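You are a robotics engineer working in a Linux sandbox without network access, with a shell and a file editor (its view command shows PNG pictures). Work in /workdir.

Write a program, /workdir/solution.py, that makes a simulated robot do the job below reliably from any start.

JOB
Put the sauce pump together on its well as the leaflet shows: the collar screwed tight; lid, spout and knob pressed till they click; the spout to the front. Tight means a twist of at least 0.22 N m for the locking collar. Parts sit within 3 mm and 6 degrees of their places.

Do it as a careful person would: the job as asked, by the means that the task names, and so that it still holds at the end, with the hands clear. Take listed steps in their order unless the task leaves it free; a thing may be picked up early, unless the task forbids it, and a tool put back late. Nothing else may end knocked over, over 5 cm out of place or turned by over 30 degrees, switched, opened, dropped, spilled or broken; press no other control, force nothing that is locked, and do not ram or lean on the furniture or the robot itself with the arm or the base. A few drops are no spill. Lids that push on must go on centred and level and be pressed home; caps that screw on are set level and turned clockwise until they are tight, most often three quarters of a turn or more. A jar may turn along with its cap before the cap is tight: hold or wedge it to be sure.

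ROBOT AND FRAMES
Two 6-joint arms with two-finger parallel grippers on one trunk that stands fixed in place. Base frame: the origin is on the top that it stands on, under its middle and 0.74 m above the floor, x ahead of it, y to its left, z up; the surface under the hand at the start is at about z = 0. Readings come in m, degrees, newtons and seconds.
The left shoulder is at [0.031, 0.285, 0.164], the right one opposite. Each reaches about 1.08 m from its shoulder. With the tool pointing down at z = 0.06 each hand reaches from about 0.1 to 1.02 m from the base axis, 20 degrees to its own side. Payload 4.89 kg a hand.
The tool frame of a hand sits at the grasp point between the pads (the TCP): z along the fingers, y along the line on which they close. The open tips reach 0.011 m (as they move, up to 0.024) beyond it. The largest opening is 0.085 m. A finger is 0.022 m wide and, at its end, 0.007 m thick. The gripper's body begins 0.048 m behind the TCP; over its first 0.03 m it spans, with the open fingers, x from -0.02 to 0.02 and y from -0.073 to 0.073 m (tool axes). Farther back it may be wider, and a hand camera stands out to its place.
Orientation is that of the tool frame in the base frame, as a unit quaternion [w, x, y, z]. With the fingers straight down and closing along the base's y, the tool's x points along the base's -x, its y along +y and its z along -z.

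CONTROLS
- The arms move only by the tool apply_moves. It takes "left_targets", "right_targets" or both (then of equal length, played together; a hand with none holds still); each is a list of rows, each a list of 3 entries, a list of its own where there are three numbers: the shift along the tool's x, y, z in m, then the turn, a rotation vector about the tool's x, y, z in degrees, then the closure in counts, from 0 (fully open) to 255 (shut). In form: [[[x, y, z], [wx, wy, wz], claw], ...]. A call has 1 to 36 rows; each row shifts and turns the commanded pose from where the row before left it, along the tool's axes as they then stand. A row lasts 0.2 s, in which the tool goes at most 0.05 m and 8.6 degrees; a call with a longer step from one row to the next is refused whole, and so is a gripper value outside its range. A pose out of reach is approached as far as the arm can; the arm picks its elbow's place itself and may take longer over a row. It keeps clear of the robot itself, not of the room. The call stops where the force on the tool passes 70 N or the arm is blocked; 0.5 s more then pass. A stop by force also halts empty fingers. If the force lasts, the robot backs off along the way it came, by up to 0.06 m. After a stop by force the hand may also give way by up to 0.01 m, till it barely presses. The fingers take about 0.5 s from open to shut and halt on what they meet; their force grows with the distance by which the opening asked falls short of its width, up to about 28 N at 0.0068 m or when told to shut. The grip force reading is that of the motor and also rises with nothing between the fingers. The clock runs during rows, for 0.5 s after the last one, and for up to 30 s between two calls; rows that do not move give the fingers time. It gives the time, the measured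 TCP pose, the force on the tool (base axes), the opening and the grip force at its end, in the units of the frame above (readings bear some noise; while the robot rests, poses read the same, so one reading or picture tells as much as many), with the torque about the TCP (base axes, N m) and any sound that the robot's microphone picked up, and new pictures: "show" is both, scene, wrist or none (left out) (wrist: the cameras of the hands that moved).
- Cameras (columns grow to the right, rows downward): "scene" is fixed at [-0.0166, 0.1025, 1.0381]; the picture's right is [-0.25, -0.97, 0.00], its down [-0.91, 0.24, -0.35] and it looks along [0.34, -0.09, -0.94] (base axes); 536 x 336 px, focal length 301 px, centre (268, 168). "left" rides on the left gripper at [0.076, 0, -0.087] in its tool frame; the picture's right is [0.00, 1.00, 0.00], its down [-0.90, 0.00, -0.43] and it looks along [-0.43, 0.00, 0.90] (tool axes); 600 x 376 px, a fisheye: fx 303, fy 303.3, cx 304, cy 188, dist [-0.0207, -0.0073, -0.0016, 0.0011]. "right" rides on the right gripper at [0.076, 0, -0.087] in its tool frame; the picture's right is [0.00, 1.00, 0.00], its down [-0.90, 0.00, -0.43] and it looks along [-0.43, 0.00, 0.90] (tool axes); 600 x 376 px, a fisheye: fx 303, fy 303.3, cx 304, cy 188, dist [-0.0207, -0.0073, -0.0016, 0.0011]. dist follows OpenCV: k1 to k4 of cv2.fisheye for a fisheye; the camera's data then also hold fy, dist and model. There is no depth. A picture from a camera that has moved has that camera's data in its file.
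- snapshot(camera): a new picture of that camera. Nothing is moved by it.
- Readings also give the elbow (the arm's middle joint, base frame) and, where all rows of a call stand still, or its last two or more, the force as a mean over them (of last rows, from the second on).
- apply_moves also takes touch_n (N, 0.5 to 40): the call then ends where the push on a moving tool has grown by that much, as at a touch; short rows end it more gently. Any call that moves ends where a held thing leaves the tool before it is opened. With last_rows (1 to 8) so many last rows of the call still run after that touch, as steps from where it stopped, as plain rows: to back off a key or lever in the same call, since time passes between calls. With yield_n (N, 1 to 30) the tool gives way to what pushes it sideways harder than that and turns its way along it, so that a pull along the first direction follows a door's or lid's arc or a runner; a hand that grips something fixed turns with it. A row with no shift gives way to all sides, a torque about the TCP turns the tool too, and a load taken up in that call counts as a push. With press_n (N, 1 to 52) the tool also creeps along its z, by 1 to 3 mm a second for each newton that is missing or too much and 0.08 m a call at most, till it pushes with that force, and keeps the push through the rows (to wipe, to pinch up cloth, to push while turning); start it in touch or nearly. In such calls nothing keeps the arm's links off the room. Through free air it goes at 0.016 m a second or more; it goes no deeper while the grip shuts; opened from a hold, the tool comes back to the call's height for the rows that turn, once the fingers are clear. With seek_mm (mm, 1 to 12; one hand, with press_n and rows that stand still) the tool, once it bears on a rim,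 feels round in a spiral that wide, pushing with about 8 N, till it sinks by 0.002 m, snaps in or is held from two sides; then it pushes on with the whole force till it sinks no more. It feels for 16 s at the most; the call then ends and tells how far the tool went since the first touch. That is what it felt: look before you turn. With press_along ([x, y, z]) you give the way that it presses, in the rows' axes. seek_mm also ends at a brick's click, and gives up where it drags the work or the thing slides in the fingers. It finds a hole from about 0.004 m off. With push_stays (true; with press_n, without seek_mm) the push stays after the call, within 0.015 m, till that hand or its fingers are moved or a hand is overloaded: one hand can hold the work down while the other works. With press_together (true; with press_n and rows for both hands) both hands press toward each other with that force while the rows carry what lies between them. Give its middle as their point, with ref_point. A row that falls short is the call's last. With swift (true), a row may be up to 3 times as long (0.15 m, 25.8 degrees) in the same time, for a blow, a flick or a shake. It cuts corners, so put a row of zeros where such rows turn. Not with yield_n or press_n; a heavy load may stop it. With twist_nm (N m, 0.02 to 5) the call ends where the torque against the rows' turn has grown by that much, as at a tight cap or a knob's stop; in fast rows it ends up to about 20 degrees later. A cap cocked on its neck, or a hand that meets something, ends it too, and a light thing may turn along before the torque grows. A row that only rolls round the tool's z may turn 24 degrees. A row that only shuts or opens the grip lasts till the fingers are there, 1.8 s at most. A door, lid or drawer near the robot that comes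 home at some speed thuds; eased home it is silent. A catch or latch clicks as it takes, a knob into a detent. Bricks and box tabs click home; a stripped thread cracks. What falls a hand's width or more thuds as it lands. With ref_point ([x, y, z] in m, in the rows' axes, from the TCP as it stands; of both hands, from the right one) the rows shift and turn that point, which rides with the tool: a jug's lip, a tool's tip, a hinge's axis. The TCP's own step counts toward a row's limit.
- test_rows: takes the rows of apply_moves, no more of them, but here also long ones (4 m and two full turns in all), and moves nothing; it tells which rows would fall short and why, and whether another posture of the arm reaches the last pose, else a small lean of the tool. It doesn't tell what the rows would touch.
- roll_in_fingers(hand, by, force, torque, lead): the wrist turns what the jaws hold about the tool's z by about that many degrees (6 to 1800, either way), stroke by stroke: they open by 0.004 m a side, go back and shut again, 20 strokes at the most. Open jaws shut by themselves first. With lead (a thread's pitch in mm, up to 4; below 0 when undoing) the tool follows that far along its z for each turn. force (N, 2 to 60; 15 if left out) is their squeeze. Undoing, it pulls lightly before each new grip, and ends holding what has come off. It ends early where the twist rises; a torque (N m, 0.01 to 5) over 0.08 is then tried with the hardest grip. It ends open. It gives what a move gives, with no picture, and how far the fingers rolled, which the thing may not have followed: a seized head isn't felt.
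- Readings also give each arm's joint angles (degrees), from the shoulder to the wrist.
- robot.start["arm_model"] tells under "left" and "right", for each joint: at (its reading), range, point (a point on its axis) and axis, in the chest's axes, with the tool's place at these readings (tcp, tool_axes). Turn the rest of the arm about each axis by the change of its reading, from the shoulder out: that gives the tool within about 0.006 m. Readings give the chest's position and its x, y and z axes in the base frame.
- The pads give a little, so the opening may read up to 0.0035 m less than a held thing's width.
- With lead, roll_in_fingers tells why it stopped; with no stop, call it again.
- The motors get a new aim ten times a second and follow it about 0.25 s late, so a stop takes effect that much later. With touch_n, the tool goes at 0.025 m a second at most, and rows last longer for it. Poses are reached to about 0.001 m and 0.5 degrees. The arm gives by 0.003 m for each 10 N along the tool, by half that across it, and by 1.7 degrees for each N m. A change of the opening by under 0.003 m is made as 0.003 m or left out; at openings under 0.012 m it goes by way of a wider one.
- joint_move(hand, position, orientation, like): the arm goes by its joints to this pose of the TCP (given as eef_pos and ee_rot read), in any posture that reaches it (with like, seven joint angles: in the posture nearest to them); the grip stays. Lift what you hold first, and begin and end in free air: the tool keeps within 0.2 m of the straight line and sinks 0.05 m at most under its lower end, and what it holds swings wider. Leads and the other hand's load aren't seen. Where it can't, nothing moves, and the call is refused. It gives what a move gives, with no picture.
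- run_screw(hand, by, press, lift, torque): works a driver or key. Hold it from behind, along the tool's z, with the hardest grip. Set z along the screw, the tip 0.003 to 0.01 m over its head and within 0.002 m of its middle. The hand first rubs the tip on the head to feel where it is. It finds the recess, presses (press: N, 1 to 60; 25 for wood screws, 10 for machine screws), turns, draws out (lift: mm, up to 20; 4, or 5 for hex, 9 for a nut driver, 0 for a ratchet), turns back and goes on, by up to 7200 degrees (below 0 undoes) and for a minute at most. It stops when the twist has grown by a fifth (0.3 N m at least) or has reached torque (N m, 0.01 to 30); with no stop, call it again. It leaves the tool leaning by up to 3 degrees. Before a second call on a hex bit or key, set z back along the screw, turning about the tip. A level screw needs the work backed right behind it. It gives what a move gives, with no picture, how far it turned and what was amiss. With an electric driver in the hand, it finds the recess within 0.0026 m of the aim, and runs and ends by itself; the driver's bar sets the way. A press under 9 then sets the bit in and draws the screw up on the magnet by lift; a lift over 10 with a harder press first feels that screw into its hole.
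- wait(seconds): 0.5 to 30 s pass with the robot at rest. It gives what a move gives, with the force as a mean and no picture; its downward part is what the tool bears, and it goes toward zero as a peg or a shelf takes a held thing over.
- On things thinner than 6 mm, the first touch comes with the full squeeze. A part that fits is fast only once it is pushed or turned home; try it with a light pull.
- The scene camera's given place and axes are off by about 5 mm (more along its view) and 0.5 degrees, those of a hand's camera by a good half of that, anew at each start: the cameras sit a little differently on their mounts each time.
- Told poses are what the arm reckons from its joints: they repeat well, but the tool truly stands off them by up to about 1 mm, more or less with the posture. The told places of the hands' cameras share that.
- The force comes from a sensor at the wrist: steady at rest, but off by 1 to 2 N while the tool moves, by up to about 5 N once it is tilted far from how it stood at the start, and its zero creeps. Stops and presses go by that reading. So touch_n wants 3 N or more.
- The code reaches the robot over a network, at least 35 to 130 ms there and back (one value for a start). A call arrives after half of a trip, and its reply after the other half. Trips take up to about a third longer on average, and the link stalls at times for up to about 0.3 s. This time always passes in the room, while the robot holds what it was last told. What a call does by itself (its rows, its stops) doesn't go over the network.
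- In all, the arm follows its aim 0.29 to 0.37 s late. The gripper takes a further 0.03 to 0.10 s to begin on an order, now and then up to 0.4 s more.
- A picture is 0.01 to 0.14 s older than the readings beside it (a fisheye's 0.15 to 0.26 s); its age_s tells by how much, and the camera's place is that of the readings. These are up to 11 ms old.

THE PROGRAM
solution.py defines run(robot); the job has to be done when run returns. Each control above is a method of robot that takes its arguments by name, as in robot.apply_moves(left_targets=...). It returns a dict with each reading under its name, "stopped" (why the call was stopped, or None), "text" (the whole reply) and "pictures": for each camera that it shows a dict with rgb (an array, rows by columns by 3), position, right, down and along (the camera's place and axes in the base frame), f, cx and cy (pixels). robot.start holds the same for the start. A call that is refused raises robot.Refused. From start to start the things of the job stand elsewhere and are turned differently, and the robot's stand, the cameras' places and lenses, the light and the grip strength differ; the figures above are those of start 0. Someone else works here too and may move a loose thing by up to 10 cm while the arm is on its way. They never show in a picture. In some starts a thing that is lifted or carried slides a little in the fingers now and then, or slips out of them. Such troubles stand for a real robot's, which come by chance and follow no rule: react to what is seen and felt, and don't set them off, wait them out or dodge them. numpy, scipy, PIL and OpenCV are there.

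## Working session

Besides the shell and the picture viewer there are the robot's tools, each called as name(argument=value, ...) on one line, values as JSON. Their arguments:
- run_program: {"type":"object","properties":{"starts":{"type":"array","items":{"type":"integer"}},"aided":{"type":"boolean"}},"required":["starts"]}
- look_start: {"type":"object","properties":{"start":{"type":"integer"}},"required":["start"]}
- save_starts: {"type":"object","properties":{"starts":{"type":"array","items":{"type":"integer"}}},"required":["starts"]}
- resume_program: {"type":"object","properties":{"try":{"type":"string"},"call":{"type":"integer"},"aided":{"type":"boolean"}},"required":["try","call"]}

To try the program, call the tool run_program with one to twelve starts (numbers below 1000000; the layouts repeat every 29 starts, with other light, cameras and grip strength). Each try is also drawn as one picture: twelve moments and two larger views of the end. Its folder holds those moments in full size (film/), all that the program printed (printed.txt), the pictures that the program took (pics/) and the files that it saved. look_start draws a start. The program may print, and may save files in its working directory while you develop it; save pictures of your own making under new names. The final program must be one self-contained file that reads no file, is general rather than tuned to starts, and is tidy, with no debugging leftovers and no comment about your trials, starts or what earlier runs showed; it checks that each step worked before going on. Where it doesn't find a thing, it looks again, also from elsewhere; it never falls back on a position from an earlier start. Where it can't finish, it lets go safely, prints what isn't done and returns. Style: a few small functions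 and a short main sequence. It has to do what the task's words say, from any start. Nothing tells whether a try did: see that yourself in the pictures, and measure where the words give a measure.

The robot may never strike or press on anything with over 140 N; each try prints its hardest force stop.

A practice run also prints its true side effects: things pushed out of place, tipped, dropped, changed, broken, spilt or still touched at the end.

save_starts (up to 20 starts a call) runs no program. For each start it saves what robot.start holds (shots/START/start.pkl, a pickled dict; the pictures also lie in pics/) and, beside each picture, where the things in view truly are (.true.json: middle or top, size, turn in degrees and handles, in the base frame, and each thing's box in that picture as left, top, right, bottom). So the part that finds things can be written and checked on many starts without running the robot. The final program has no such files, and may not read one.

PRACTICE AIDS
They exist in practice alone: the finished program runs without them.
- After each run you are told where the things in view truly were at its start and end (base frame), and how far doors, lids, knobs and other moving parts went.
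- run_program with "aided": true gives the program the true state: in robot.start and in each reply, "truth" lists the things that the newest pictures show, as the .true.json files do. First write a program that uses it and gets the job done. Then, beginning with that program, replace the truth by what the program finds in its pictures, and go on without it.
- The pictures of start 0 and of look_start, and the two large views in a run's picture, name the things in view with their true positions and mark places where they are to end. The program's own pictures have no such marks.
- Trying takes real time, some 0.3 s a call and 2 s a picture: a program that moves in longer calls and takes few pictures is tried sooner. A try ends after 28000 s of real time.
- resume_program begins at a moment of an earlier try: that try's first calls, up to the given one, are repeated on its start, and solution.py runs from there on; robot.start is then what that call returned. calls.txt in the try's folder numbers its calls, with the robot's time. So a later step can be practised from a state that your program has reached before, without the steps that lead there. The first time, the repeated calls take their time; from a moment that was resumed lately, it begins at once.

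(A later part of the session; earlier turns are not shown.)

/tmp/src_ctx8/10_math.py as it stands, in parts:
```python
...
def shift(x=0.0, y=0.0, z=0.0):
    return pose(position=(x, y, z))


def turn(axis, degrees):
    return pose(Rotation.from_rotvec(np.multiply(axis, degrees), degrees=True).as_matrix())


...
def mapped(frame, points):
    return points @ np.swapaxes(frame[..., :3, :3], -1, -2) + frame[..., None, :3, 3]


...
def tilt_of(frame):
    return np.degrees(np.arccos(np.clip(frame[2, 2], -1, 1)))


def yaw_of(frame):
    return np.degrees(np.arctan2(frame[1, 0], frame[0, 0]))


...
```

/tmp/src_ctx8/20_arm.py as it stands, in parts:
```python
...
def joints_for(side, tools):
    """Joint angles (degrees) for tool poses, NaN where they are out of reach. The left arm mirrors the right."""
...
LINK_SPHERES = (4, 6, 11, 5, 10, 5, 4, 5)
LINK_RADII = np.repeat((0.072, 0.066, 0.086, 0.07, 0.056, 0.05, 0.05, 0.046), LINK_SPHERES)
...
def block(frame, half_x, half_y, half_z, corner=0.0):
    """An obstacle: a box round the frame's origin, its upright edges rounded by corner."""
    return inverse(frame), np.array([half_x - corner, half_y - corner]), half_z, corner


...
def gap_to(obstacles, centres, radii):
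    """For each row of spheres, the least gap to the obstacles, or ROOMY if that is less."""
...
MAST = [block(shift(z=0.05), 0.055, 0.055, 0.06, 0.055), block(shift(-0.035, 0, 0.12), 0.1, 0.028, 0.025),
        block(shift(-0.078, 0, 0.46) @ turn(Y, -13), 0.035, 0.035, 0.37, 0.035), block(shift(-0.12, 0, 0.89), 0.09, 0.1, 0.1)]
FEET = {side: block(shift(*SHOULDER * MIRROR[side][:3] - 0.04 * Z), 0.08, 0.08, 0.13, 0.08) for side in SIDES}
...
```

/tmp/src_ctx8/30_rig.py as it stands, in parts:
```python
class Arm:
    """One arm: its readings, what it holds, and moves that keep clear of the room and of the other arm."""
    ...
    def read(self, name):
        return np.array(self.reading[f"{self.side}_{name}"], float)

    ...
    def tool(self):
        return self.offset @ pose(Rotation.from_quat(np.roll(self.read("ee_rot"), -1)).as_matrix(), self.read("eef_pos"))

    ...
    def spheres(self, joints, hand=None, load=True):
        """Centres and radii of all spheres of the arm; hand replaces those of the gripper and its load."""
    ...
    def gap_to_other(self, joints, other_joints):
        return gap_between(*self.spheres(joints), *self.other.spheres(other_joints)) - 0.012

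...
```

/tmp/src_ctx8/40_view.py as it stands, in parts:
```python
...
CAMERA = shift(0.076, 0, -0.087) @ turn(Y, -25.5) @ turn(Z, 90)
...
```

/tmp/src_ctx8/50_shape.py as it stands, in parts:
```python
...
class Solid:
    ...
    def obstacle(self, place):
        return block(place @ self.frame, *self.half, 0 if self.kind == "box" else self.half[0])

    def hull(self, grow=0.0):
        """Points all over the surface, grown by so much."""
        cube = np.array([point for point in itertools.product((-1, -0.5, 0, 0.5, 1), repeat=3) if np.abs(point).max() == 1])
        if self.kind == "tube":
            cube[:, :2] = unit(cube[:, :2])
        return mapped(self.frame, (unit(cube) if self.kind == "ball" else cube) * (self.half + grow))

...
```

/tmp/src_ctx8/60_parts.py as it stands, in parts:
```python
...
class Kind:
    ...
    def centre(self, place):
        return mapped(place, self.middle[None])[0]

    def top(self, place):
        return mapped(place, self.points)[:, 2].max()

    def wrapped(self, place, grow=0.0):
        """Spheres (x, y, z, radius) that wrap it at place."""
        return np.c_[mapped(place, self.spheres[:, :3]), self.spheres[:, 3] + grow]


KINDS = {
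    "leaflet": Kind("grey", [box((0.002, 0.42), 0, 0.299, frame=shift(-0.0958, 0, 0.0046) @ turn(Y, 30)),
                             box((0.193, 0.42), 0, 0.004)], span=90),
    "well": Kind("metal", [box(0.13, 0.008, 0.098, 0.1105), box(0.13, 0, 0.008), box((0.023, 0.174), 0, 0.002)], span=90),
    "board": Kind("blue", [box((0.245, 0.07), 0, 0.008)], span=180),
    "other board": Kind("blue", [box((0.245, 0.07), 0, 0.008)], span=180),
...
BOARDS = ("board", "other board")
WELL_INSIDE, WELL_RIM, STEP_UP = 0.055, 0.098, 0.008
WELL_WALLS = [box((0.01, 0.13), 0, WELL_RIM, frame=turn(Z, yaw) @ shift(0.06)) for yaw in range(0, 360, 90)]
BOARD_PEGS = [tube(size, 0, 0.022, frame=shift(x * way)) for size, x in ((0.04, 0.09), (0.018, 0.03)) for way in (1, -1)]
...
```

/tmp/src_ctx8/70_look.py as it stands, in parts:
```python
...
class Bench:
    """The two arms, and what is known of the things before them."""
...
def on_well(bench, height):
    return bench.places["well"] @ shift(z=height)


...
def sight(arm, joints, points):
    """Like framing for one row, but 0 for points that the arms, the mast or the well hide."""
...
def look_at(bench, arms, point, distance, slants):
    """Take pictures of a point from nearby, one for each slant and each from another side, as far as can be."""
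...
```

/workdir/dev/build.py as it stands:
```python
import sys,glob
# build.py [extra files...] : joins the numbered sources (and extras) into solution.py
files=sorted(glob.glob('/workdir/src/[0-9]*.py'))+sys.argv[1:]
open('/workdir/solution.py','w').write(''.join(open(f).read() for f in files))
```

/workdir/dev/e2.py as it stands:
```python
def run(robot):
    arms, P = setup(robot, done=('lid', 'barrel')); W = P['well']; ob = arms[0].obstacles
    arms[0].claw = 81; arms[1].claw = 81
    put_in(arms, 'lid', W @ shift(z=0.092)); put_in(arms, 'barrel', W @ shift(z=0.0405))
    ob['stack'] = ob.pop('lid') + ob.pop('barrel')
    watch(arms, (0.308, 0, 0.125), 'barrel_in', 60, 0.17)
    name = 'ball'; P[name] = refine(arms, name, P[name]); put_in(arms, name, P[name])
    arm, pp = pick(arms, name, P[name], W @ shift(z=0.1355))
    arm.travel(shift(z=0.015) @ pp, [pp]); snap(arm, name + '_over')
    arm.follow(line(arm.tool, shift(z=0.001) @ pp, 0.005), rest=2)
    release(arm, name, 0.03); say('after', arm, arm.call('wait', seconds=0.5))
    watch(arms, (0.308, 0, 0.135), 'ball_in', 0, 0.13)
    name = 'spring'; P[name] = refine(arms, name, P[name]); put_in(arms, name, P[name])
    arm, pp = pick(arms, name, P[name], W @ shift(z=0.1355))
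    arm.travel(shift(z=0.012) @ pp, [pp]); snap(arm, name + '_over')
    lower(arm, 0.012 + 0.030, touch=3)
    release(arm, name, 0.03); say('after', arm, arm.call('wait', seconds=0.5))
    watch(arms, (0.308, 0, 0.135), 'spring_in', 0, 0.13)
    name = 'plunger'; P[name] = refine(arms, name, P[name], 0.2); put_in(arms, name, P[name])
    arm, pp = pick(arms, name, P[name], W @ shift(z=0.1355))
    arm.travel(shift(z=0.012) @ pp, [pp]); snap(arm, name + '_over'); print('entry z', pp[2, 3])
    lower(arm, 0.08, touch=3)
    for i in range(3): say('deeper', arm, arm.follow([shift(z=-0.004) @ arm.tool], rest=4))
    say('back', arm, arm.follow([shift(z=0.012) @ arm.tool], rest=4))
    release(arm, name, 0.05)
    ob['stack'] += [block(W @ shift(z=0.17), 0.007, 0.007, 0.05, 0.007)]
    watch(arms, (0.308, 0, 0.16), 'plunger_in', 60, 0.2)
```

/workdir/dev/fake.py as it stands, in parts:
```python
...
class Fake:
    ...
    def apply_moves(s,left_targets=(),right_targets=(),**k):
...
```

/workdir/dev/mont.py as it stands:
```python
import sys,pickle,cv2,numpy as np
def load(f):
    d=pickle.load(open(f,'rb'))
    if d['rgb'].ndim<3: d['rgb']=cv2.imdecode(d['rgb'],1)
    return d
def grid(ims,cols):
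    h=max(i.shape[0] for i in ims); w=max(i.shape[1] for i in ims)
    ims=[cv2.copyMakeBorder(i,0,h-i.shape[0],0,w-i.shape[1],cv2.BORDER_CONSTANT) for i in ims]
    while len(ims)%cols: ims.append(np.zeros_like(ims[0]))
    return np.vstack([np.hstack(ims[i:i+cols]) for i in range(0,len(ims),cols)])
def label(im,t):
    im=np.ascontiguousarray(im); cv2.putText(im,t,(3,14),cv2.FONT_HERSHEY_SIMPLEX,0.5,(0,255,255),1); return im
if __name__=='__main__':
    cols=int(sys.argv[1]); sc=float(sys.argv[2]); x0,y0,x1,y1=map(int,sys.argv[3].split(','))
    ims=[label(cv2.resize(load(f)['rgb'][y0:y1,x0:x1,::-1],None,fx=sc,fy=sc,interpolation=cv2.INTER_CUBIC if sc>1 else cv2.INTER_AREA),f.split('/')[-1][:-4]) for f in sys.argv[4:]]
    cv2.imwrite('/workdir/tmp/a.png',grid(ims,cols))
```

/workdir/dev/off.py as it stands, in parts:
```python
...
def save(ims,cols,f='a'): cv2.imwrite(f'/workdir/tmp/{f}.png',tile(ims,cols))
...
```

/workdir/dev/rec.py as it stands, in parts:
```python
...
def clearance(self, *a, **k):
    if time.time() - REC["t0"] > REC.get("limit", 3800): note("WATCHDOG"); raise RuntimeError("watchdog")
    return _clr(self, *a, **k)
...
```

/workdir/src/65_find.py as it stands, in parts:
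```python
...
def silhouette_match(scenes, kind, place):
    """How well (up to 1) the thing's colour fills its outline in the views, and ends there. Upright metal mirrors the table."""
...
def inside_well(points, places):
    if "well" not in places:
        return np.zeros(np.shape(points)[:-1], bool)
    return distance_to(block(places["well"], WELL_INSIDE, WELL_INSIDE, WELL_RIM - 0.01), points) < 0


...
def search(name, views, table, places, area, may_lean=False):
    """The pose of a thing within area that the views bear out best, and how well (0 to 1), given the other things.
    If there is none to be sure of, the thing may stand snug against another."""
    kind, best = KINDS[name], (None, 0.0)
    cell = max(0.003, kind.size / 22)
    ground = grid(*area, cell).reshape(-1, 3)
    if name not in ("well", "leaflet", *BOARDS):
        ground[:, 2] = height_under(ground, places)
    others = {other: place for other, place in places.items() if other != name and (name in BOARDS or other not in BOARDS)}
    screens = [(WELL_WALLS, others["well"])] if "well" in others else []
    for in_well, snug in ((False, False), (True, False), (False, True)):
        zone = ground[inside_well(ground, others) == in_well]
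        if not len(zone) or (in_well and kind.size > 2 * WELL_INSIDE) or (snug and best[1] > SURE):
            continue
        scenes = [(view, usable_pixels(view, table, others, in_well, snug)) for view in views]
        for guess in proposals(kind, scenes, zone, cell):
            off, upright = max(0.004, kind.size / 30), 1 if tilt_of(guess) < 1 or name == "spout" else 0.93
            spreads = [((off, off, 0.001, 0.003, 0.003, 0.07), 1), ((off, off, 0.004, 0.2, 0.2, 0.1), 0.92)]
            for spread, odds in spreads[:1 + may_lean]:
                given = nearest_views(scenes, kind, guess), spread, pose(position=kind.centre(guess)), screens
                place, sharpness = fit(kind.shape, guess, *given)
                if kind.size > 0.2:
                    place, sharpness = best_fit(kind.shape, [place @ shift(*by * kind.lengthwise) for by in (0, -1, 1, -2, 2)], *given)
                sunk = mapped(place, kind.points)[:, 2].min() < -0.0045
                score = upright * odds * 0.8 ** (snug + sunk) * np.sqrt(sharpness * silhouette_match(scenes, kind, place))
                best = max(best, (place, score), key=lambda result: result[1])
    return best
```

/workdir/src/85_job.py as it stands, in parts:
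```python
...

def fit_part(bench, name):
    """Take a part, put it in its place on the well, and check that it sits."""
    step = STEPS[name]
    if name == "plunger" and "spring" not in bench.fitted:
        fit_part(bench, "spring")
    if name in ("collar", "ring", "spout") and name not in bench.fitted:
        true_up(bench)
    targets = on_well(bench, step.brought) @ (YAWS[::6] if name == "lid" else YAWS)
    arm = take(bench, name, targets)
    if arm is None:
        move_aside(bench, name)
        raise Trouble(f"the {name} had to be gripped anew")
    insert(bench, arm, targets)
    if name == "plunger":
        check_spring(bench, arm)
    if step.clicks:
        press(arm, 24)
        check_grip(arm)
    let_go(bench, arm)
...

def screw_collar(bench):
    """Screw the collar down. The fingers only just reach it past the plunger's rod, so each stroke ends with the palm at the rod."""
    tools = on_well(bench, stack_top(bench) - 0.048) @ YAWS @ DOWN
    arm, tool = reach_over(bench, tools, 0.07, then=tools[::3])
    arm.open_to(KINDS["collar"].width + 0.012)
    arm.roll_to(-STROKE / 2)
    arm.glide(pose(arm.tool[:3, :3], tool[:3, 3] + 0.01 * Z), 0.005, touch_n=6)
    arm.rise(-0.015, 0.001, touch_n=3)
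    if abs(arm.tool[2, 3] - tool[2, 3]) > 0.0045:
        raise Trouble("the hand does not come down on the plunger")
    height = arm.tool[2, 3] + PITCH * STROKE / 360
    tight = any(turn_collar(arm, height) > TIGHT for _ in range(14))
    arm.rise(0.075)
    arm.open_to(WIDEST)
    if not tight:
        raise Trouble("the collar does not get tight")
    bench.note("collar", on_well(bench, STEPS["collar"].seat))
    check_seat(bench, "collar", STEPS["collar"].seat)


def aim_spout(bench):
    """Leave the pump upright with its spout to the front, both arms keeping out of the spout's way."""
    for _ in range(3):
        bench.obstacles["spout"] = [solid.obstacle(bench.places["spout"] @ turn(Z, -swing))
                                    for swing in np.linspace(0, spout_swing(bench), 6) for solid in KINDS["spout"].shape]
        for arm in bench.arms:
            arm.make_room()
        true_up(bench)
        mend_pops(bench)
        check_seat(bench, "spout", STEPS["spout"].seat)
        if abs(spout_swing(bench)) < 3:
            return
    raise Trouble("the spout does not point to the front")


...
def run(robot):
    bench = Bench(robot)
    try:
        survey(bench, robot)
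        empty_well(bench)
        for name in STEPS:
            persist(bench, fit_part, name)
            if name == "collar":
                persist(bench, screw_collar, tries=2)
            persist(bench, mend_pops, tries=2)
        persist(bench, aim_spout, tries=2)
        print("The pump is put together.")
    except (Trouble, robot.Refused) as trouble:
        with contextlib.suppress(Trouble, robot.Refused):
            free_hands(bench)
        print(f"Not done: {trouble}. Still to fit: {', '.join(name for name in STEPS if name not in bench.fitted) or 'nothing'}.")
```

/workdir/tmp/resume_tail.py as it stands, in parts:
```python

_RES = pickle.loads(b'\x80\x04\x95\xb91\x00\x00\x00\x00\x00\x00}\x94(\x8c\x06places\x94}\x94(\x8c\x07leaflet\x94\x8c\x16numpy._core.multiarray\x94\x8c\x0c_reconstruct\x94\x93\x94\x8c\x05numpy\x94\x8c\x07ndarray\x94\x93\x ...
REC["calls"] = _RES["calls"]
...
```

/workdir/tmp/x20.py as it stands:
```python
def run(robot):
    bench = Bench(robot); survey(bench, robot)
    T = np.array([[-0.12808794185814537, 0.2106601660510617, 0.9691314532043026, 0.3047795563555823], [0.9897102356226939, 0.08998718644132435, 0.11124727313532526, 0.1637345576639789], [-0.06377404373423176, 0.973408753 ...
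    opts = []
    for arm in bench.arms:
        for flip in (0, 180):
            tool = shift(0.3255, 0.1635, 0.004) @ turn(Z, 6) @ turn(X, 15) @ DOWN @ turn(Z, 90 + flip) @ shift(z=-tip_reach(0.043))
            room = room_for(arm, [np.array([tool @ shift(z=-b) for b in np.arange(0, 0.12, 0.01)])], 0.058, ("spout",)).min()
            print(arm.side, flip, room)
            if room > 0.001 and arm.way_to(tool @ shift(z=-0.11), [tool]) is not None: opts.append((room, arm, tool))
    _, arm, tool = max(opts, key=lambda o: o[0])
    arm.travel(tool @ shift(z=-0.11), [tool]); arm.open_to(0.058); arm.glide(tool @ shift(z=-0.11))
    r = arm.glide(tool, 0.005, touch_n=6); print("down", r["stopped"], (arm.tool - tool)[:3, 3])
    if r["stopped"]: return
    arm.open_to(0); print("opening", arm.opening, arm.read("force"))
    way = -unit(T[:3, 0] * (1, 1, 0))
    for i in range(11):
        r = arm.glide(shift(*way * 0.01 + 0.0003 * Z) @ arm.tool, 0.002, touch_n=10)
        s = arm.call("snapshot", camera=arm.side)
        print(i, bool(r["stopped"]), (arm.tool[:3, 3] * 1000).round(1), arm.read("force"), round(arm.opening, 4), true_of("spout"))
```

```bash
cd /workdir; head -12 runs/045_start20/log.txt | cut -c1-330; ls runs/045_start20/pics | head -30; python3 - <<'E'
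import cv2,glob,numpy as np
fs=sorted(glob.glob('/workdir/runs/045_start20/pics/*.png')); print(fs[:6])
ims=[cv2.imread(f) for f in fs if 'scene' not in f][-11:][:4]
cv2.imwrite('/workdir/tmp/a.png',np.vstack([np.hstack(ims[:2]),np.hstack(ims[2:4])]))
E
```

```text
    5   #35 l {'left_': 13} c 0 tcp [328.  129.4 131.1] F [ 0.4  0.7 -0.2] Tz 0.0 o 85.0 q6 -48.3 | 
    6   #36 l {'left_': 3} c 81 tcp [328.  129.4 131.1] F [0.3 0.6 0. ] Tz 0.01 o 58.3 q6 -48.3 | 
    7   #37 l {'left_': 3} c 81 tcp [329.2 129.9 132.3] F [0.1 0.3 0.2] Tz -0.03 o 58.3 q6 -48.5 | 
   11   #38 l {'left_': 25, 'touch': 6} c 81 tcp [326.7 158.2  25.2] F [0.3 0.5 0.4] Tz -0.01 o 58.3 q6 -51.7 | 
   13   #39 l {'left_': 3} c 255 tcp [327.2 157.7  26.6] F [ 1.1 -2.   2.7] Tz 0.02 o 44.4 q6 -51.5 | 
   16   #40 l {'left_': 8, 'touch': 10} c 255 tcp [328.  148.3  25.4] F [ 0.2  0.3 -0.1] Tz -0.02 o 42.8 q6 -50.4 | 
   21   #42 l {'left_': 8, 'touch': 10} c 255 tcp [328.6 136.2  26.3] F [ 0.1  0.6 -0.2] Tz -0.03 o 0.0 q6 -49.2 | stopped in row 8 (left hand): the held thing left the tool; the commanded pose is now the measured one
   24   #44 l {'left_': 8, 'touch': 10} c 255 tcp [330.1 127.   27.1] F [ 0.1  0.7 -0.2] Tz -0.03 o 0.0 q6 -48.2 | 
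   28   #46 l {'left_': 8, 'touch': 10} c 255 tcp [330.6 116.5  27.3] F [-0.1  0.7  0.1] Tz -0.03 o 0.0 q6 -47.1 | 
   33   #48 l {'left_': 8, 'touch': 10} c 255 tcp [332.2 106.3  28. ] F [0.1 0.6 0.3] Tz 0.01 o 0.0 q6 -46.2 | 
   37   #50 l {'left_': 8, 'touch': 10} c 255 tcp [332.6  96.5  28. ] F [ 0.3  0.8 -0.1] Tz 0.0 o 0.0 q6 -45.2 | 
   41   #52 l {'left_': 8, 'touch': 10} c 255 tcp [334.1  87.2  28.7] F [-0.1  0.7 -0.1] Tz -0.03 o 0.0 q6 -44.4 | 
048_right.json
048_right.png
056_left.json
056_left.png
058_left.json
058_left.png
061_left.json
061_left.png
063_left.json
063_left.png
065_left.json
065_left.png
067_left.json
067_left.png
070_left.json
070_left.png
072_left.json
072_left.png
074_left.json
074_left.png
076_left.json
076_left.png
079_left.json
079_left.png
['/workdir/runs/045_start20/pics/048_right.png', '/workdir/runs/045_start20/pics/056_left.png', '/workdir/runs/045_start20/pics/058_left.png', '/workdir/runs/045_start20/pics/061_left.png', '/workdir/runs/045_start20/pics/063_left.png', '/workdir/runs/045_start20/pics/065_left.png']
```

View /workdir/tmp/a.png

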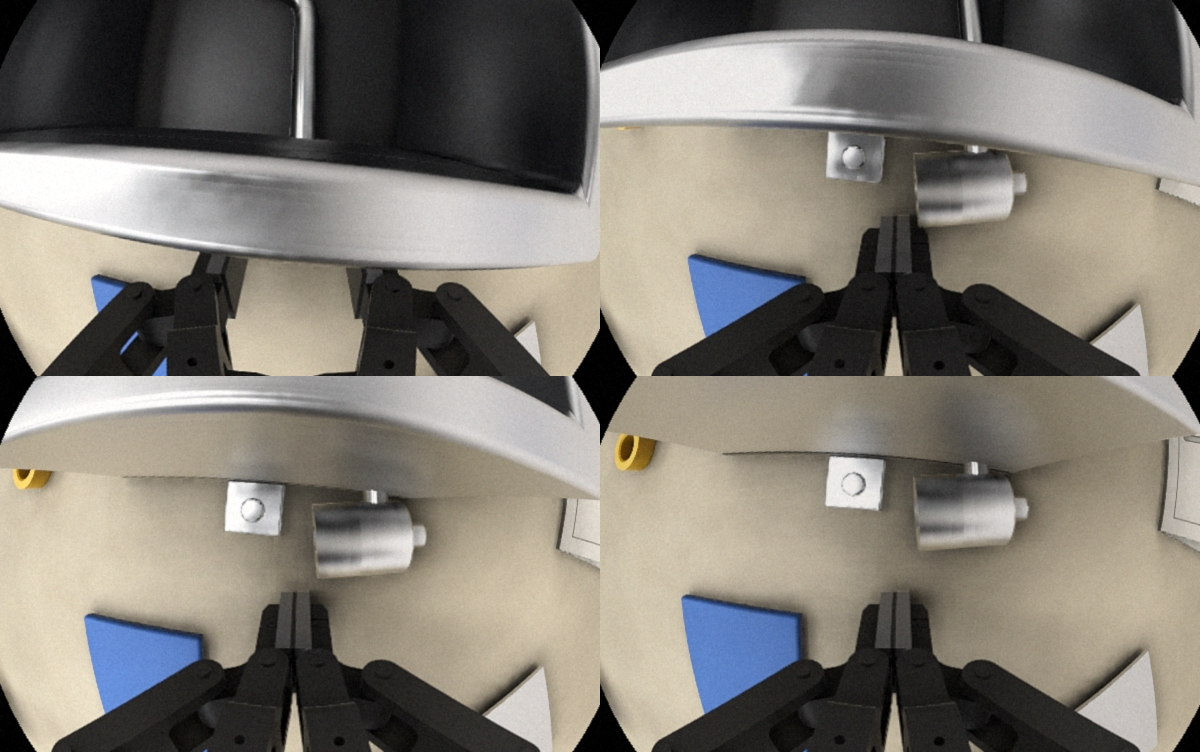

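```bash
cd /workdir; python3 - <<'E'
s=open('tmp/x20.py').read()
s=s.replace("shift(*way * 0.01 + 0.0003 * Z)","shift(z=0.012)")
open('tmp/x20.py','w').write(s)
E
python3 dev/res.py 035_start20 survey tmp/x20.py
```

```text
call 34 []
```

resume_program(try="035_start20", call=34, aided=true)

```text
start 20: the program ran to its end; ended at 165 s after 27 calls; force stops 1, the hardest at 82 N; side effects: none; picture: runs/046_start20/film.png
truly, at the start (base frame, m): pump barrel middle [0.171, 0.26, 0.048], turned 49.0 degrees; valve ball middle [0.172, 0.542, 0.008], turned 169.0 degrees; pump spring middle [0.391, 0.359, 0.025], turned -13.0 degrees; pump plunger middle [0.25, 0.608, 0.061], turned -77.0 degrees; portion ring middle [0.173, 0.194, 0.008], turned 147.0 degrees; well lid middle [0.474, 0.014, 0.017], turned 130.0 degrees; locking collar middle [0.404, -0.129, 0.013], turned 150.0 degrees; spout head middle [0.32, 0.208, 0.015], turned 16.0 degrees; pump knob middle [0.157, -0.121, 0.013], turned -27.0 degrees; leaflet middle [0.589, 0.375, 0.133], turned -96.0 degrees; drying board middle [0.27, 0.52, 0.012], turned -77.0 degrees; drying board middle [0.253, -0.01, 0.011], turned -90.0 degrees
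truly, at the end (base frame, m): pump barrel middle [0.171, 0.26, 0.048], turned 49.0 degrees; valve ball middle [0.172, 0.542, 0.008], turned 169.0 degrees; pump spring middle [0.391, 0.359, 0.025], turned -13.0 degrees; pump plunger middle [0.25, 0.608, 0.061], turned -77.0 degrees; portion ring middle [0.173, 0.194, 0.008], turned 147.0 degrees; well lid middle [0.474, 0.014, 0.017], turned 130.0 degrees; locking collar middle [0.404, -0.129, 0.013], turned 150.0 degrees; spout head middle [0.282, 0.211, 0.014], turned 84.0 degrees; pump knob middle [0.157, -0.121, 0.013], turned -27.0 degrees; drying board middle [0.253, -0.01, 0.011], turned -90.0 degrees; leaflet middle [0.589, 0.375, 0.133], turned -96.0 degrees; drying board middle [0.27, 0.52, 0.012], turned -77.0 degrees
left 0 0.004436488339958192
left 180 0.004436488339958192
right 0 0.004436488339958192
right 180 0.004436488339958192
down None [ 0.0006 -0.0001  0.0002]
opening 0.0444 [ 0.9 -1.4  2.7]
0 False [326.4 157.8  37.1] [ 0.1  0.6 -0.6] 0.0437 TRUE [320. 210.  24.] t95 y27.0 foot 0.006
1 False [326.5 157.5  49.2] [-0.1  0.4 -0.8] 0.0437 TRUE [320. 209.  36.] t95 y28.0 foot 0.018
2 False [326.4 157.6  61.1] [-0.1  0.4 -0.7] 0.0437 TRUE [320. 209.  48.] t95 y28.0 foot 0.03
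3 False [326.7 157.3  73.7] [-0.1  0.3 -0.7] 0.0437 TRUE [321. 209.  60.] t95 y28.0 foot 0.042
4 False [326.8 157.2  85. ] [ 0.1  0.6 -0.8] 0.0437 TRUE [321. 209.  71.] t95 y28.0 foot 0.054
5 False [326.8 157.3  96.8] [ 0.3  0.4 -1. ] 0.0437 TRUE [320. 209.  83.] t95 y28.0 foot 0.066
6 True [323.7 164.8 107.9] [-0.7 -5.5  1.3] 0.0432 TRUE [320. 211.  91.] t91 y-4.0 foot 0.076
7 True [323.9 164.2 116.7] [-0.2  0.2 -0.4] 0.0 TRUE [291. 208.  17.] t106 y4.0 foot -0.006
8 False [323.5 164.  128.5] [ 0.4  0.6 -0.1] 0.0 TRUE [282. 211.  14.] t90 y84.0 foot -0.001
9 False [324.1 164.  141.2] [-0.1  0.9 -0.6] 0.0 TRUE [282. 211.  14.] t90 y84.0 foot -0.001
10 False [323.7 164.3 152.8] [ 0.2  0.5 -0.4] 0.0 TRUE [282. 211.  14.] t90 y84.0 foot -0.001
```

```bash
cd /workdir; python3 - <<'E'
p='src/65_find.py'; s=open(p).read()
s=s.replace('''                sunk = mapped(place, kind.points)[:, 2].min() < -0.0045
                score = upright * odds * 0.8 ** (snug + sunk) * np.sqrt(sharpness * silhouette_match(scenes, kind, place))
''','''                odds *= (0.8 if snug else 1) * (0.8 if mapped(place, kind.points)[:, 2].min() < -0.0045 else 1)
                score = upright * odds * np.sqrt(sharpness * silhouette_match(scenes, kind, place))
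''')
open(p,'w').write(s)
E
cat dev/fake.py; cat dev/t26.py; python3 - <<'E'
import pickle,glob,numpy as np
np.set_printoptions(precision=3,suppress=True,linewidth=200)
seen={}
for f in sorted(glob.glob('/workdir/runs/*/state_survey.pkl')):
    s=int(f.split('start')[1].split('/')[0])%29; seen[s]=f
print(sorted(seen))
for s in sorted(seen):
    P=pickle.load(open(seen[s],'rb'))['places']; w=P['well'][:2,3]
    print(s,w,' '.join(f"{n[:3]}{tuple(int(x) for x in ((P[n][:2,3]-w)*100).round())}".replace(' ','') for n in P if n!='well'))
E
```

```text
import pickle,sys,os,runpy,numpy as np
from scipy.spatial.transform import Rotation
class Fake:
    class Refused(Exception): pass
    def __init__(s,start,G):
        s.G=G; s.start=pickle.load(open(f'/workdir/shots/{start}/start.pkl','rb')); s.st=dict(s.start); s.calls=0
        s.T={h:G['pose'](Rotation.from_quat(np.roll(s.st[h+'_ee_rot'],-1)).as_matrix(),s.st[h+'_eef_pos']) for h in('left','right')}
    def rep(s):
        for h,T in s.T.items():
            s.st[h+'_eef_pos']=T[:3,3].tolist(); s.st[h+'_ee_rot']=np.roll(Rotation.from_matrix(T[:3,:3]).as_quat(),1).tolist()
            q=s.G['joints_for'](h,T)
            assert not np.isnan(q).any()
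            s.st[h+'_joint angles']=np.insert(q,2,0).tolist()
        s.calls+=1; s.st['text']=''
        return dict(s.st)
    def apply_moves(s,left_targets=(),right_targets=(),**k):
        for h,rows in(('left',left_targets),('right',right_targets)):
            assert len(rows)<=36
            for d,w,c in rows:
                assert np.linalg.norm(d)<=.05 and (np.linalg.norm(w)<=8.6 or abs(w[0])+abs(w[1])==0)
                s.T[h]=s.T[h]@s.G['shift'](*d)@s.G['turn'](np.array(w),1); s.st['time']+=.2
                s.st[h+'_opening']=.085*(1-c/255)
        s.st['time']+=.5
        return s.rep()
    def wait(s,seconds): return s.rep()
    def snapshot(s,camera):
        r=s.rep(); r['truth']=[]; p=dict(s.start['pictures'][camera]); C=s.T[camera]@s.G['CAMERA']
        p.update(position=C[:3,3],right=C[:3,0],down=C[:3,1],along=C[:3,2]); r['pictures']={camera:p}; return r
if __name__=='__main__':
    for st in sys.argv[1:]:
        d=f'/workdir/tmp/fake_start{st}'; os.makedirs(d,exist_ok=True); os.chdir(d)
        G={}; exec(compile(open('/workdir/solution.py').read(),'/workdir/solution.py','exec'),G)
        r=Fake(int(st),G); G['run'](r); print('start',st,'time',round(r.st['time']),'calls',r.calls)
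# offline planner feasibility on the found layouts
exec(open('/workdir/dev/off.py').read())
from fake import Fake
G=globals()
for s in sys.argv[1:]:
    P,table=pickle.load(open(f'/workdir/tmp/found{s}.pkl','rb'))
    r=Fake(int(s),G); b=Bench(r); b.table=table
    back, side = np.maximum(table[1] + (0.01, 0.08), (0.67, 0.62))
    b.obstacles["walls"] = [block(shift(back + 0.5), 0.5, 2, 2), block(shift(y=side + 0.5), 2, 0.5, 2)]
    for n,p in P.items(): b.note(n,p)
    w=P['well']; b.note('well',shift(*w[:2,3]))
    out=[]
    def do(name,targets,tag):
        t=time.time(); inw=inside_well(KINDS[name].centre(b.places[name]),b.places); h=.11 if inw else .055
        pl=plan_grip(b,name,targets,h)
        if pl is None: out.append(f'{tag}:NONE'); return None
        arm,tool,spare=pl; place=b.places[name]; room=grip_room(arm,name,place,tool[None],spare)[0]
        ease=room_for(arm,[tool[None]],KINDS[name].width+spare,(name,'table'))[0]
        assert arm.travel(shift(z=h)@tool,[tool]); arm.open_to(KINDS[name].width); arm.part,arm.held=name,inverse(tool)@place; b.forget(name)
        hh=.04 if 'aside' in tag else stack_top(b)+.014-STEPS[name].brought
        for put in put_options(arm,name,arm.held,targets)[:6]:
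            if arm.travel(shift(z=hh)@put,[put,put@shift(z=-.08)]): break
        else: out.append(f'{tag}:NOPUT'); arm.part=None; return None
        res=put@arm.held; arm.part=None; arm.glide(put@shift(z=-.08)); arm.open_to(WIDEST)
        out.append(f'{tag}:{arm.side[0]}{180-tilt_of(tool):.0f}/{180-tilt_of(put):.0f}'+(f' e{ease*1000:.0f}' if ease<.008 else '')+(f' r{room*1000:.1f}' if spare<.01 else '')+(f' {time.time()-t:.0f}s' if time.time()-t>5 else ''))
        return res
    for name in STEPS:
        if name in b.places and inside_well(KINDS[name].centre(b.places[name]),b.places):
            res=do(name,free_places(b,name),'aside_'+name)
            if res is not None: b.note(name,res)
    for name,st in STEPS.items():
        if name in b.places: do(name,on_well(b,st.brought)@(YAWS[::6] if name=='lid' else YAWS),name)
        else: out.append(name+':?')
        b.note(name,on_well(b,st.seat)); b.fitted.append(name)
    print(s,' '.join(out),flush=True)
[0, 1, 2, 3, 4, 5, 6, 7, 8, 9, 10, 11, 12, 13, 14, 15, 16, 17, 18, 19, 20, 21, 22, 23, 24, 25, 26, 27, 28]
0 [ 0.309 -0.   ] lea(29,-2) boa(-6,-26) oth(-12,24) lid(9,-16) kno(6,-42) rin(-17,-7) col(-14,2) bar(6,30) spo(-1,-33) plu(-17,31) bal(-4,-11) spr(6,10)
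1 [0.308 0.15 ] lea(25,7) boa(-5,-26) oth(-8,25) lid(12,-27) kno(-17,-32) rin(7,-40) col(-17,3) bar(2,26) spo(-22,-32) plu(-9,34) spr(0,29) bal(-13,-7)
2 [0.308 0.   ] lea(29,6) boa(-6,-26) oth(-10,24) lid(9,-21) kno(-5,-11) rin(9,-8) col(11,-36) bar(4,23) spo(-20,-17) plu(-6,31) spr(-16,4) bal(3,4)
3 [0.308 0.25 ] lea(30,4) boa(-6,-26) oth(-11,17) lid(9,-20) kno(11,-10) rin(-13,-28) col(7,-33) bar(-16,35) spo(-21,-45) plu(-8,25) spr(3,12) bal(-5,41)
4 [ 0.308 -0.051] lea(31,-5) boa(-5,-26) oth(-5,26) lid(13,-22) kno(5,-41) rin(3,-33) col(11,5) bar(4,33) spo(-21,-14) plu(-6,35) spr(-20,2) bal(1,1)
5 [0.258 0.05 ] lea(28,3) boa(-5,-26) oth(2,28) lid(10,-34) kno(-17,-4) rin(3,-14) col(8,12) bar(11,-4) spo(-16,-30) plu(6,36) spr(-12,22) bal(13,5)
6 [0.308 0.149] lea(25,8) boa(-13,-17) oth(-10,26) lid(13,-26) kno(-19,-8) rin(-22,-20) col(-13,5) bar(6,15) spo(-10,-38) plu(-7,34) spr(11,30) bal(6,-8)
7 [0.308 0.25 ] lea(29,-10) boa(-11,-25) oth(-4,24) lid(7,-33) kno(0,-16) rin(-18,-47) col(9,-13) bar(7,14) spo(-14,-21) plu(-3,33) spr(-12,0) bal(1,-2)
8 [0.309 0.15 ] lea(29,4) boa(-6,-26) oth(-10,22) lid(7,-17) kno(-20,-34) rin(-13,-13) col(3,-38) bar(8,17) spo(-14,-7) plu(-7,31) spr(12,2) bal(12,10)
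9 [0.308 0.151] lea(30,3) boa(-6,-26) oth(-9,28) lid(10,-21) kno(-10,-44) rin(6,-32) col(13,1) bar(-6,11) spo(-18,-3) plu(-9,37) spr(-4,26) bal(-2,40)
10 [0.258 0.099] lea(27,10) boa(-5,-26) oth(-3,30) lid(12,-27) kno(-10,-11) rin(4,-15) col(-14,-1) bar(6,14) spo(-13,-31) plu(-2,38) spr(-14,10)
11 [0.258 0.05 ] lea(28,1) boa(-6,-26) oth(-5,23) lid(8,-41) kno(-17,-9) rin(-10,-1) col(11,-10) bar(15,27) spo(-19,-32) plu(-6,32) spr(-22,19) bal(8,29)
12 [ 0.308 -0.05 ] lea(30,-3) boa(-5,-26) oth(-3,25) lid(6,-22) kno(12,3) rin(7,-35) col(-20,8) bar(14,31) spo(8,-45) plu(-3,34) spr(-16,30) bal(1,-11)
13 [ 0.308 -0.05 ] lea(30,2) boa(-6,-26) oth(-7,28) lid(9,-18) kno(5,-31) rin(16,-30) col(-11,-3) bar(-20,5) spo(-7,-40) plu(-7,37) spr(2,15) bal(9,-3)
14 [0.308 0.049] lea(29,-8) boa(4,22) oth(-5,-26) lid(8,-23) kno(-24,-13) rin(14,-6) col(-5,-12) bar(-22,16) spo(9,-47) plu(5,31) spr(12,14) bal(-15,4)
15 [0.309 0.051] lea(31,1) boa(-17,-15) oth(-10,28) lid(3,-17) kno(13,-4) rin(-22,-25) col(0,-36) bar(12,7) spo(18,-42) plu(-9,37) spr(8,14) bal(5,33)
16 [ 0.257 -0.2  ] lea(29,-5) boa(-5,-26) oth(-7,25) lid(8,-22) kno(-12,-49) rin(-20,-4) col(-14,-4) bar(-26,12) spo(11,-42) plu(-7,34) spr(2,14) bal(3,30)
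17 [0.308 0.15 ] lea(27,10) boa(-5,-26) oth(-6,22) lid(11,-21) kno(12,-9) rin(-13,0) col(3,-37) bar(7,20) spo(-22,-31) plu(-5,30) spr(-3,37) bal(-11,15)
18 [0.307 0.05 ] lea(30,-13) boa(-5,-26) oth(-5,27) lid(8,-16) kno(7,-34) rin(-22,-11) col(-14,-26) bar(4,15) spo(2,-39) plu(-5,36) spr(-18,-1) bal(3,39)
19 [0.308 0.05 ] lea(30,8) boa(-5,-26) oth(-14,19) lid(16,-23) kno(-11,-26) rin(-25,-20) col(13,-5) bar(-18,0) spo(5,-34) plu(-9,27) spr(14,12) bal(-11,-10)
20 [0.308 0.25 ] lea(28,12) boa(-6,-26) oth(-4,27) lid(16,-24) kno(-15,-37) rin(-14,-6) col(10,-38) bar(-14,1) plu(-6,36) spr(8,11) bal(-14,29) spo(1,-8)
21 [0.308 0.   ] lea(30,0) boa(-14,24) oth(-5,-26) lid(10,-25) kno(-12,-9) rin(-2,-17) col(-19,-24) bar(3,16) spo(1,-49) plu(-12,33) spr(13,17) bal(14,-1)
22 [0.308 0.05 ] lea(30,3) boa(-3,26) oth(-6,-26) lid(9,-16) kno(13,-34) rin(-17,-3) col(-14,-11) bar(6,27) spo(-4,-41) plu(-2,34) spr(-20,22) bal(1,40)
23 [ 0.309 -0.15 ] lea(26,-4) boa(-6,-26) oth(6,20) lid(7,-14) kno(-5,14) rin(2,-29) col(12,-31) bar(-13,-6) spo(-17,-49) plu(6,29) spr(5,39) bal(9,13)
24 [0.258 0.15 ] lea(29,3) boa(0,22) oth(-6,-26) lid(15,-30) kno(-22,-27) rin(14,-12) col(-11,-15) bar(-4,10) spo(-6,-35) plu(1,31) spr(12,15) bal(-10,1)
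25 [0.308 0.15 ] lea(25,8) boa(-5,-26) oth(1,28) lid(12,-30) kno(-26,-33) rin(1,0) col(-10,-9) bar(3,9) spo(-24,-13) plu(3,37) spr(5,28) bal(5,-10)
26 [0.308 0.151] lea(29,3) boa(-5,-26) oth(9,19) lid(8,-14) kno(-8,-10) rin(3,-43) col(5,-29) bar(-12,8) spo(-17,-40) plu(6,27) spr(15,15) bal(-14,2)
27 [0.308 0.149] lea(27,7) boa(-1,29) oth(-6,-26) lid(10,-32) kno(-15,-42) rin(10,9) col(-4,-13) bar(-12,20) spo(-15,-26) plu(-1,38) spr(-15,5) bal(-11,7)
28 [ 0.308 -0.05 ] lea(29,0) boa(-6,-26) oth(0,23) lid(8,-19) kno(-12,-1) rin(-18,-6) col(22,-29) spo(6,-47) plu(2,32) spr(-6,41) bal(-1,39) bar(-21,2)
```

```bash
cd /workdir; cat > dev/blind.py <<'E'
# blind run of the real control flow on shuffled layouts: vision = truth, contacts faked, true collisions logged
exec(open('/workdir/dev/off.py').read())
from fake import Fake
STATES={}
for f in sorted(glob.glob('/workdir/runs/*/state_survey.pkl')): STATES[int(f.split('start')[1].split('/')[0])%29]=f
def solids(name,place):
    shape=KINDS[name].shape
    return [s.obstacle(place) for s in (WELL_WALLS+shape[1:] if name=='well' else shape+BOARD_PEGS*(name in BOARDS))]
def layout(seed):
    rng=np.random.default_rng(seed); s=int(rng.integers(29)); st=pickle.load(open(STATES[s],'rb'))
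    w=np.round(st['places']['well'][:2,3]-(0.008,0),2)+(0.008,0); r=Fake(s,globals()); b=Bench(r); U=rng.uniform
    at=lambda x,y,yaw,z=0: shift(w[0]+x,w[1]+y,z)@turn(Z,yaw)
    W={'well':at(0,0,0)}
    def ok(name,p,gap=0.004):
        sp=KINDS[name].wrapped(p); ob=MAST+list(FEET.values())+[o for n,q in W.items() for o in solids(n,q) if not (name=='plunger' and n=='board') and not (p[2,3]>0.005 and n=='well' and o[2]<0.006)]
        if gap_to(ob,sp[None,:,:3],sp[:,3])[0]<gap or sp[:,0].min()<0.0: return False
        return all(a.clearance(a.joints)[0]>0 and gap_to(solids(name,p),*a.spheres(a.joints))[0]>0.002 for a in b.arms)
    def put(name,gen):
        for _ in range(3000):
            p=gen()
            if ok(name,p): W[name]=p; return
        raise RuntimeError(name)
    W['leaflet']=at(U(.25,.31),U(-.13,.12),U(-6,6))
    W['other board']=at(-.055,-.26,90)
    if U()<.15: del W['other board']; put('other board',lambda:at(U(-.17,-.05),U(-.26,-.15),U(75,105)))
    for _ in range(300):
        W.pop('board',0); put('board',lambda:at(U(-.14,.09),U(.17,.3),U(65,115))); p=W['board']@shift(.09,0,.008)
        if ok('plunger',p): W['plunger']=p; break
    put('lid',lambda:at(U(.03,.16),U(-.41,-.14),U(0,90)))
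    put('spout',lambda:at(U(-.24,.18),U(-.49,-.03),U(0,360))@KINDS['spout'].rests[int(rng.integers(1,3))])
    for n in ('barrel','collar','knob','ring','spring','ball'):
        ys=(-.11,.41) if n in ('barrel','spring','ball') else (-.49,.14)
        lie=U()<{'barrel':.05,'spring':.15,'knob':.05}.get(n,0)
        def gen():
            p=at(U(-.26,.16),U(*ys),U(0,360))@KINDS[n].rests[int(lie)]
            return shift(z=STEP_UP)@p if inside_well(KINDS[n].centre(p),W) else p
        put(n,gen)
    return r,W,st['table']-np.r_[0,0]
class View:
    def __init__(s,arm,picture):
        s.arm=arm; s.camera=arm.tool@CAMERA; s.picture=picture
        s.sees={n for n,p in WORLD.items() if sight(arm,arm.joints,(KINDS[n].centre(p)*(1,1,0)+(0,0,.1 if n=='well' else KINDS[n].top(p)))[None])[0]>0.2 or n=='leaflet'}
def measure_table(bench,views):
    bench.table=TABLE; back,side=np.maximum(bench.table[1]+(0.01,0.08),(0.67,0.62))
    bench.obstacles['walls']=[block(shift(back+0.5),0.5,2,2),block(shift(y=side+0.5),2,0.5,2)]
def search(name,views,table,places,area,may_lean=False):
    return (WORLD[name],0.6) if name in WORLD and any(name in v.sees for v in views) else (None,0.0)
def calibrate(shape,place,views): return WORLD['well']
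def still_there(*a): return True
def best_fit(shape,guesses,views,*a):
    if not views: EV.append('noview')
    return guesses[0],0.5*bool(views)
def check_ball(bench):
    if not look_at(bench,bench.arms,on_well(bench,0.1)[:3,3],0.2,(0,)): EV.append('noballview')
def check_spring(*a): pass
def press(arm,limit): arm.clicked=True
def turn_collar(arm,h): return 1
def lower(arm,tool): arm.rise(tool[2,3]-arm.tool[2,3]); return True
WIDTH=[0]; TAG=['']; CUR=[None]
def wrapf(fn,before=None,after=None):
    inner=globals()[fn]
    def outer(*a,**k):
        if before: before(*a)
        try: r=inner(*a,**k)
        except Trouble as t:
            if not hasattr(t,'told'): t.told=1; EV.append(f'T:{t}')
            raise
        if after: after(r,*a)
        return r
    globals()[fn]=outer
def _take(b,n,t): WIDTH[0]=KINDS[n].width; TAG[0]=CUR[0]=n
wrapf('take',_take,lambda r,b,n,t:r and WORLD.pop(n))
wrapf('let_go',lambda b,a:WORLD.__setitem__(a.part,a.tool@a.held))
wrapf('fit_part',None,lambda r,b,n:WORLD.__setitem__(n,b.places[n]))
wrapf('true_up',lambda b:WIDTH.__setitem__(0,KINDS['knob' if 'knob' in b.fitted else 'plunger'].width),lambda r,b:'spout' in b.fitted and WORLD.__setitem__('spout',b.places['spout']))
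wrapf('screw_collar'); wrapf('aim_spout'); wrapf('survey'); wrapf('move_aside',lambda b,n:EV.append('aside '+n))
_rise=Arm.rise
def rise(self,h,step=0.015,**o): return _rise(self,-0.01 if o.get('touch_n')==3 and h==-0.015 else h,step,**o)
Arm.rise=rise
def rows(self,rows,**o):
    R=self.robot; h=self.side; T=R.T[h]; Q=[]
    for d,w,c in rows: T=T@shift(*d)@turn(np.array(w),1); Q.append(T)
    J=joints_for(h,np.array(Q))
    if np.isnan(J).any(): EV.append(f'REACH {TAG[0]}')
    else:
        c,rad=self.spheres(J,load=False); sel=slice(LINK_SPHERES[0],None if self.claw==0 else len(LINK_RADII))
        for n,p in WORLD.items():
            g=gap_to(solids(n,p),c[:,sel],rad[sel]).min()
            if g<-0.002 and not (n==CUR[0] and self.claw==0 and False): HIT[(TAG[0],h[0],n)]=min(HIT.get((TAG[0],h[0],n),0),round(g*1000))
        g=self.gap_to_other(J,self.other.joints).min()+0.012
        if g<0: HIT[(TAG[0],h[0],'arm')]=round(g*1000)
    r=R.apply_moves(**{h+'_targets':rows}); r['stopped']=None
    if rows[-1][2]==255: R.st[h+'_opening']=r[h+'_opening']=WIDTH[0]
    self.reading.update(r); return r
Arm.rows=rows
_B=Bench.__init__
def init(self,robot): _B(self,robot); BENCH[:]=[self]
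Bench.__init__=init; BENCH=[]
import io,signal
def alarm(*a): raise TimeoutError
signal.signal(signal.SIGALRM,alarm)
def one(seed):
    global WORLD,TABLE,EV,HIT
    r,WORLD,TABLE=layout(seed); EV,HIT=[],{}; TAG[0]='survey'; t=time.time(); out=io.StringIO(); W0=dict(WORLD); signal.alarm(500)
    try:
        with contextlib.redirect_stdout(out): run(r)
    except TimeoutError: out.write('TIMEOUT '+TAG[0])
    except AssertionError: out.write('ASSERT '+TAG[0])
    signal.alarm(0)
    print(seed,f'{time.time()-t:.0f}s',r.calls,out.getvalue().strip().replace('The pump is put together.','ok'),dict(collections.Counter(EV)) or '',HIT or '',flush=True)
    return W0
if __name__=='__main__':
    for seed in range(int(sys.argv[1]),int(sys.argv[2])): one(seed)
E
export OMP_NUM_THREADS=1; timeout 400 python3 dev/blind.py 0 3 & timeout 400 python3 dev/blind.py 3 6; wait
```

```text
3 45s 115 Not done: neither hand can take the ring. Still to fit: lid, barrel, ball, spring, plunger, collar, ring, spout, knob. {'aside ring': 5, 'T:neither hand can take the ring': 5} 
0 84s 393 Not done: neither hand can take the spout. Still to fit: spout, knob. {'aside spout': 5, 'T:neither hand can take the spout': 5} 
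4 39s 336 ok  
5 36s 339 ok  
1 39s 356 ok {'aside ring': 1} 
2 41s 346 ok  
```

```bash
cd /workdir; export OMP_NUM_THREADS=1; (python3 dev/blind.py 6 40 > tmp/b1.txt 2>&1 &) ; cat > dev/t67.py <<'E'
exec(open('/workdir/dev/blind.py').read().split("if __name__=='__main__':\n    for seed")[0])
def topview(W,names=()):
    im=np.full((560,1100,3),255,np.uint8); P=lambda p:(int(550-p[1]*750),int(520-p[0]*750))
    for n,p in W.items():
        for s in KINDS[n].shape:
            h=cv2.convexHull(np.array([P(q) for q in mapped(p,s.hull())],np.int32)); cv2.polylines(im,[h],True,(0,0,255) if n in names else (90,90,90),1)
        cv2.putText(im,n[:5],P(KINDS[n].centre(p)),0,.4,(200,0,0))
    for c,r in (((0,0),.055),((.06,.42),.08),((.06,-.42),.08)): cv2.circle(im,P(c),int(r*750),(0,150,0))
    return im
if __name__=='__main__':
    ims=[]
    for a in sys.argv[1:]:
        s,n=a.split(':'); r,W,T=layout(int(s)); print(s,n,KINDS[n].centre(W[n]),round(tilt_of(W[n])),round(yaw_of(W[n])),W['well'][:2,3]); ims.append(cv2.resize(label(topview(W,[n]),a),None,fx=.7,fy=.7,interpolation=cv2.INTER_AREA))
    save(ims,2)
E
python3 dev/t67.py 3:ring 0:spout
```

```text
3 ring [ 0.3348 -0.1234  0.0155] 0 154 [ 0.308 -0.15 ]
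0 spout [ 0.3813 -0.2133  0.0098] 90 -154 [0.258 0.15 ]
```

View /workdir/tmp/a.png

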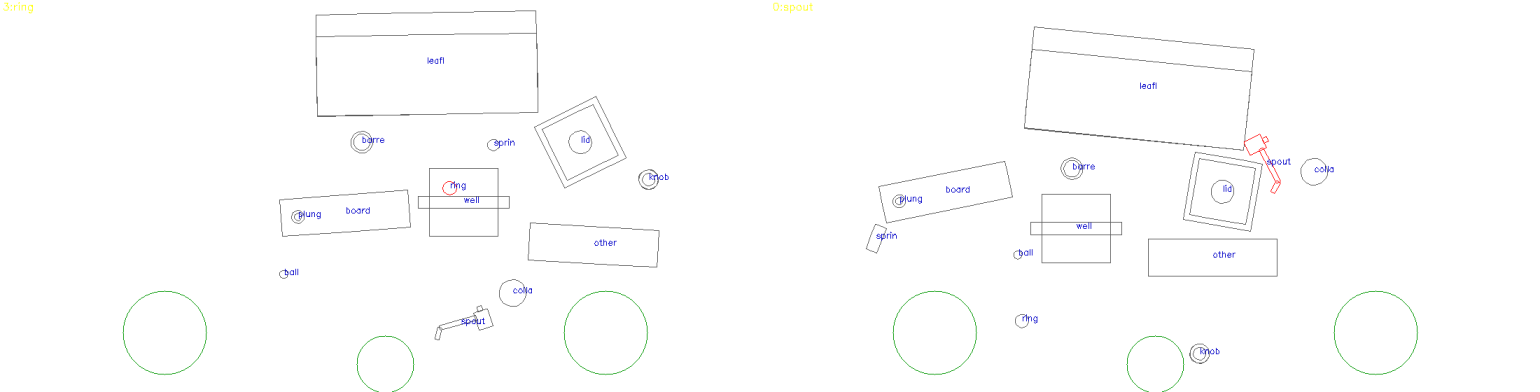

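```bash
cd /workdir; export OMP_NUM_THREADS=1; timeout 570 python3 dev/blind.py 40 60 > tmp/b2.txt 2>&1; cat tmp/b1.txt tmp/b2.txt | cut -c1-300
```

```text
6 39s 337 ok  
7 38s 332 ok  
8 43s 336 ok  
9 35s 332 ok  
10 37s 335 ok  
11 42s 356 ok  
12 33s 336 ok  
13 35s 334 ok  
14 19s 97 Not done: neither hand can take the ball. Still to fit: lid, barrel, ball, spring, plunger, collar, ring, spout, knob. {'aside ball': 5, 'T:neither hand can take the ball': 5} 
15 30s 337 ok  
16 45s 338 ok  
17 33s 352 ok {'aside ball': 1} 
18 33s 338 ok  
19 34s 192 Not done: neither hand can take the spring. Still to fit: spring, plunger, collar, ring, spout, knob. {'aside spring': 5, 'T:neither hand can take the spring': 5} 
20 32s 352 ok  
21 31s 338 ok  
22 34s 357 ok {'aside ring': 1} 
40 41s 348 ok  
41 36s 336 ok  
42 38s 340 ok  
43 36s 333 ok  
44 39s 340 ok  
45 33s 335 ok  
46 59s 336 ok  
47 34s 334 ok  
48 40s 348 ok  
49 29s 335 ok  
50 29s 334 ok  
51 41s 382 ok {'aside spout': 1, 'T:the spout had to be gripped anew': 1} 
52 31s 350 ok  
53 29s 335 ok  
54 35s 375 ok {'aside barrel': 1} 
```

```bash
cd /workdir; export OMP_NUM_THREADS=1; python3 dev/t67.py 14:ball 19:spring 51:spout 54:barrel; (python3 dev/blind.py 55 90 > tmp/b3.txt 2>&1 &)
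```

```text
14 ball [ 0.327 -0.014  0.016] 0 -124 [ 0.308 -0.05 ]
19 spring [0.1197 0.5192 0.011 ] 90 -143 [0.308 0.15 ]
51 spout [ 0.1053 -0.2691  0.0098] 90 33 [0.258 0.05 ]
54 barrel [0.3128 0.1275 0.0555] 0 20 [0.308 0.15 ]
```

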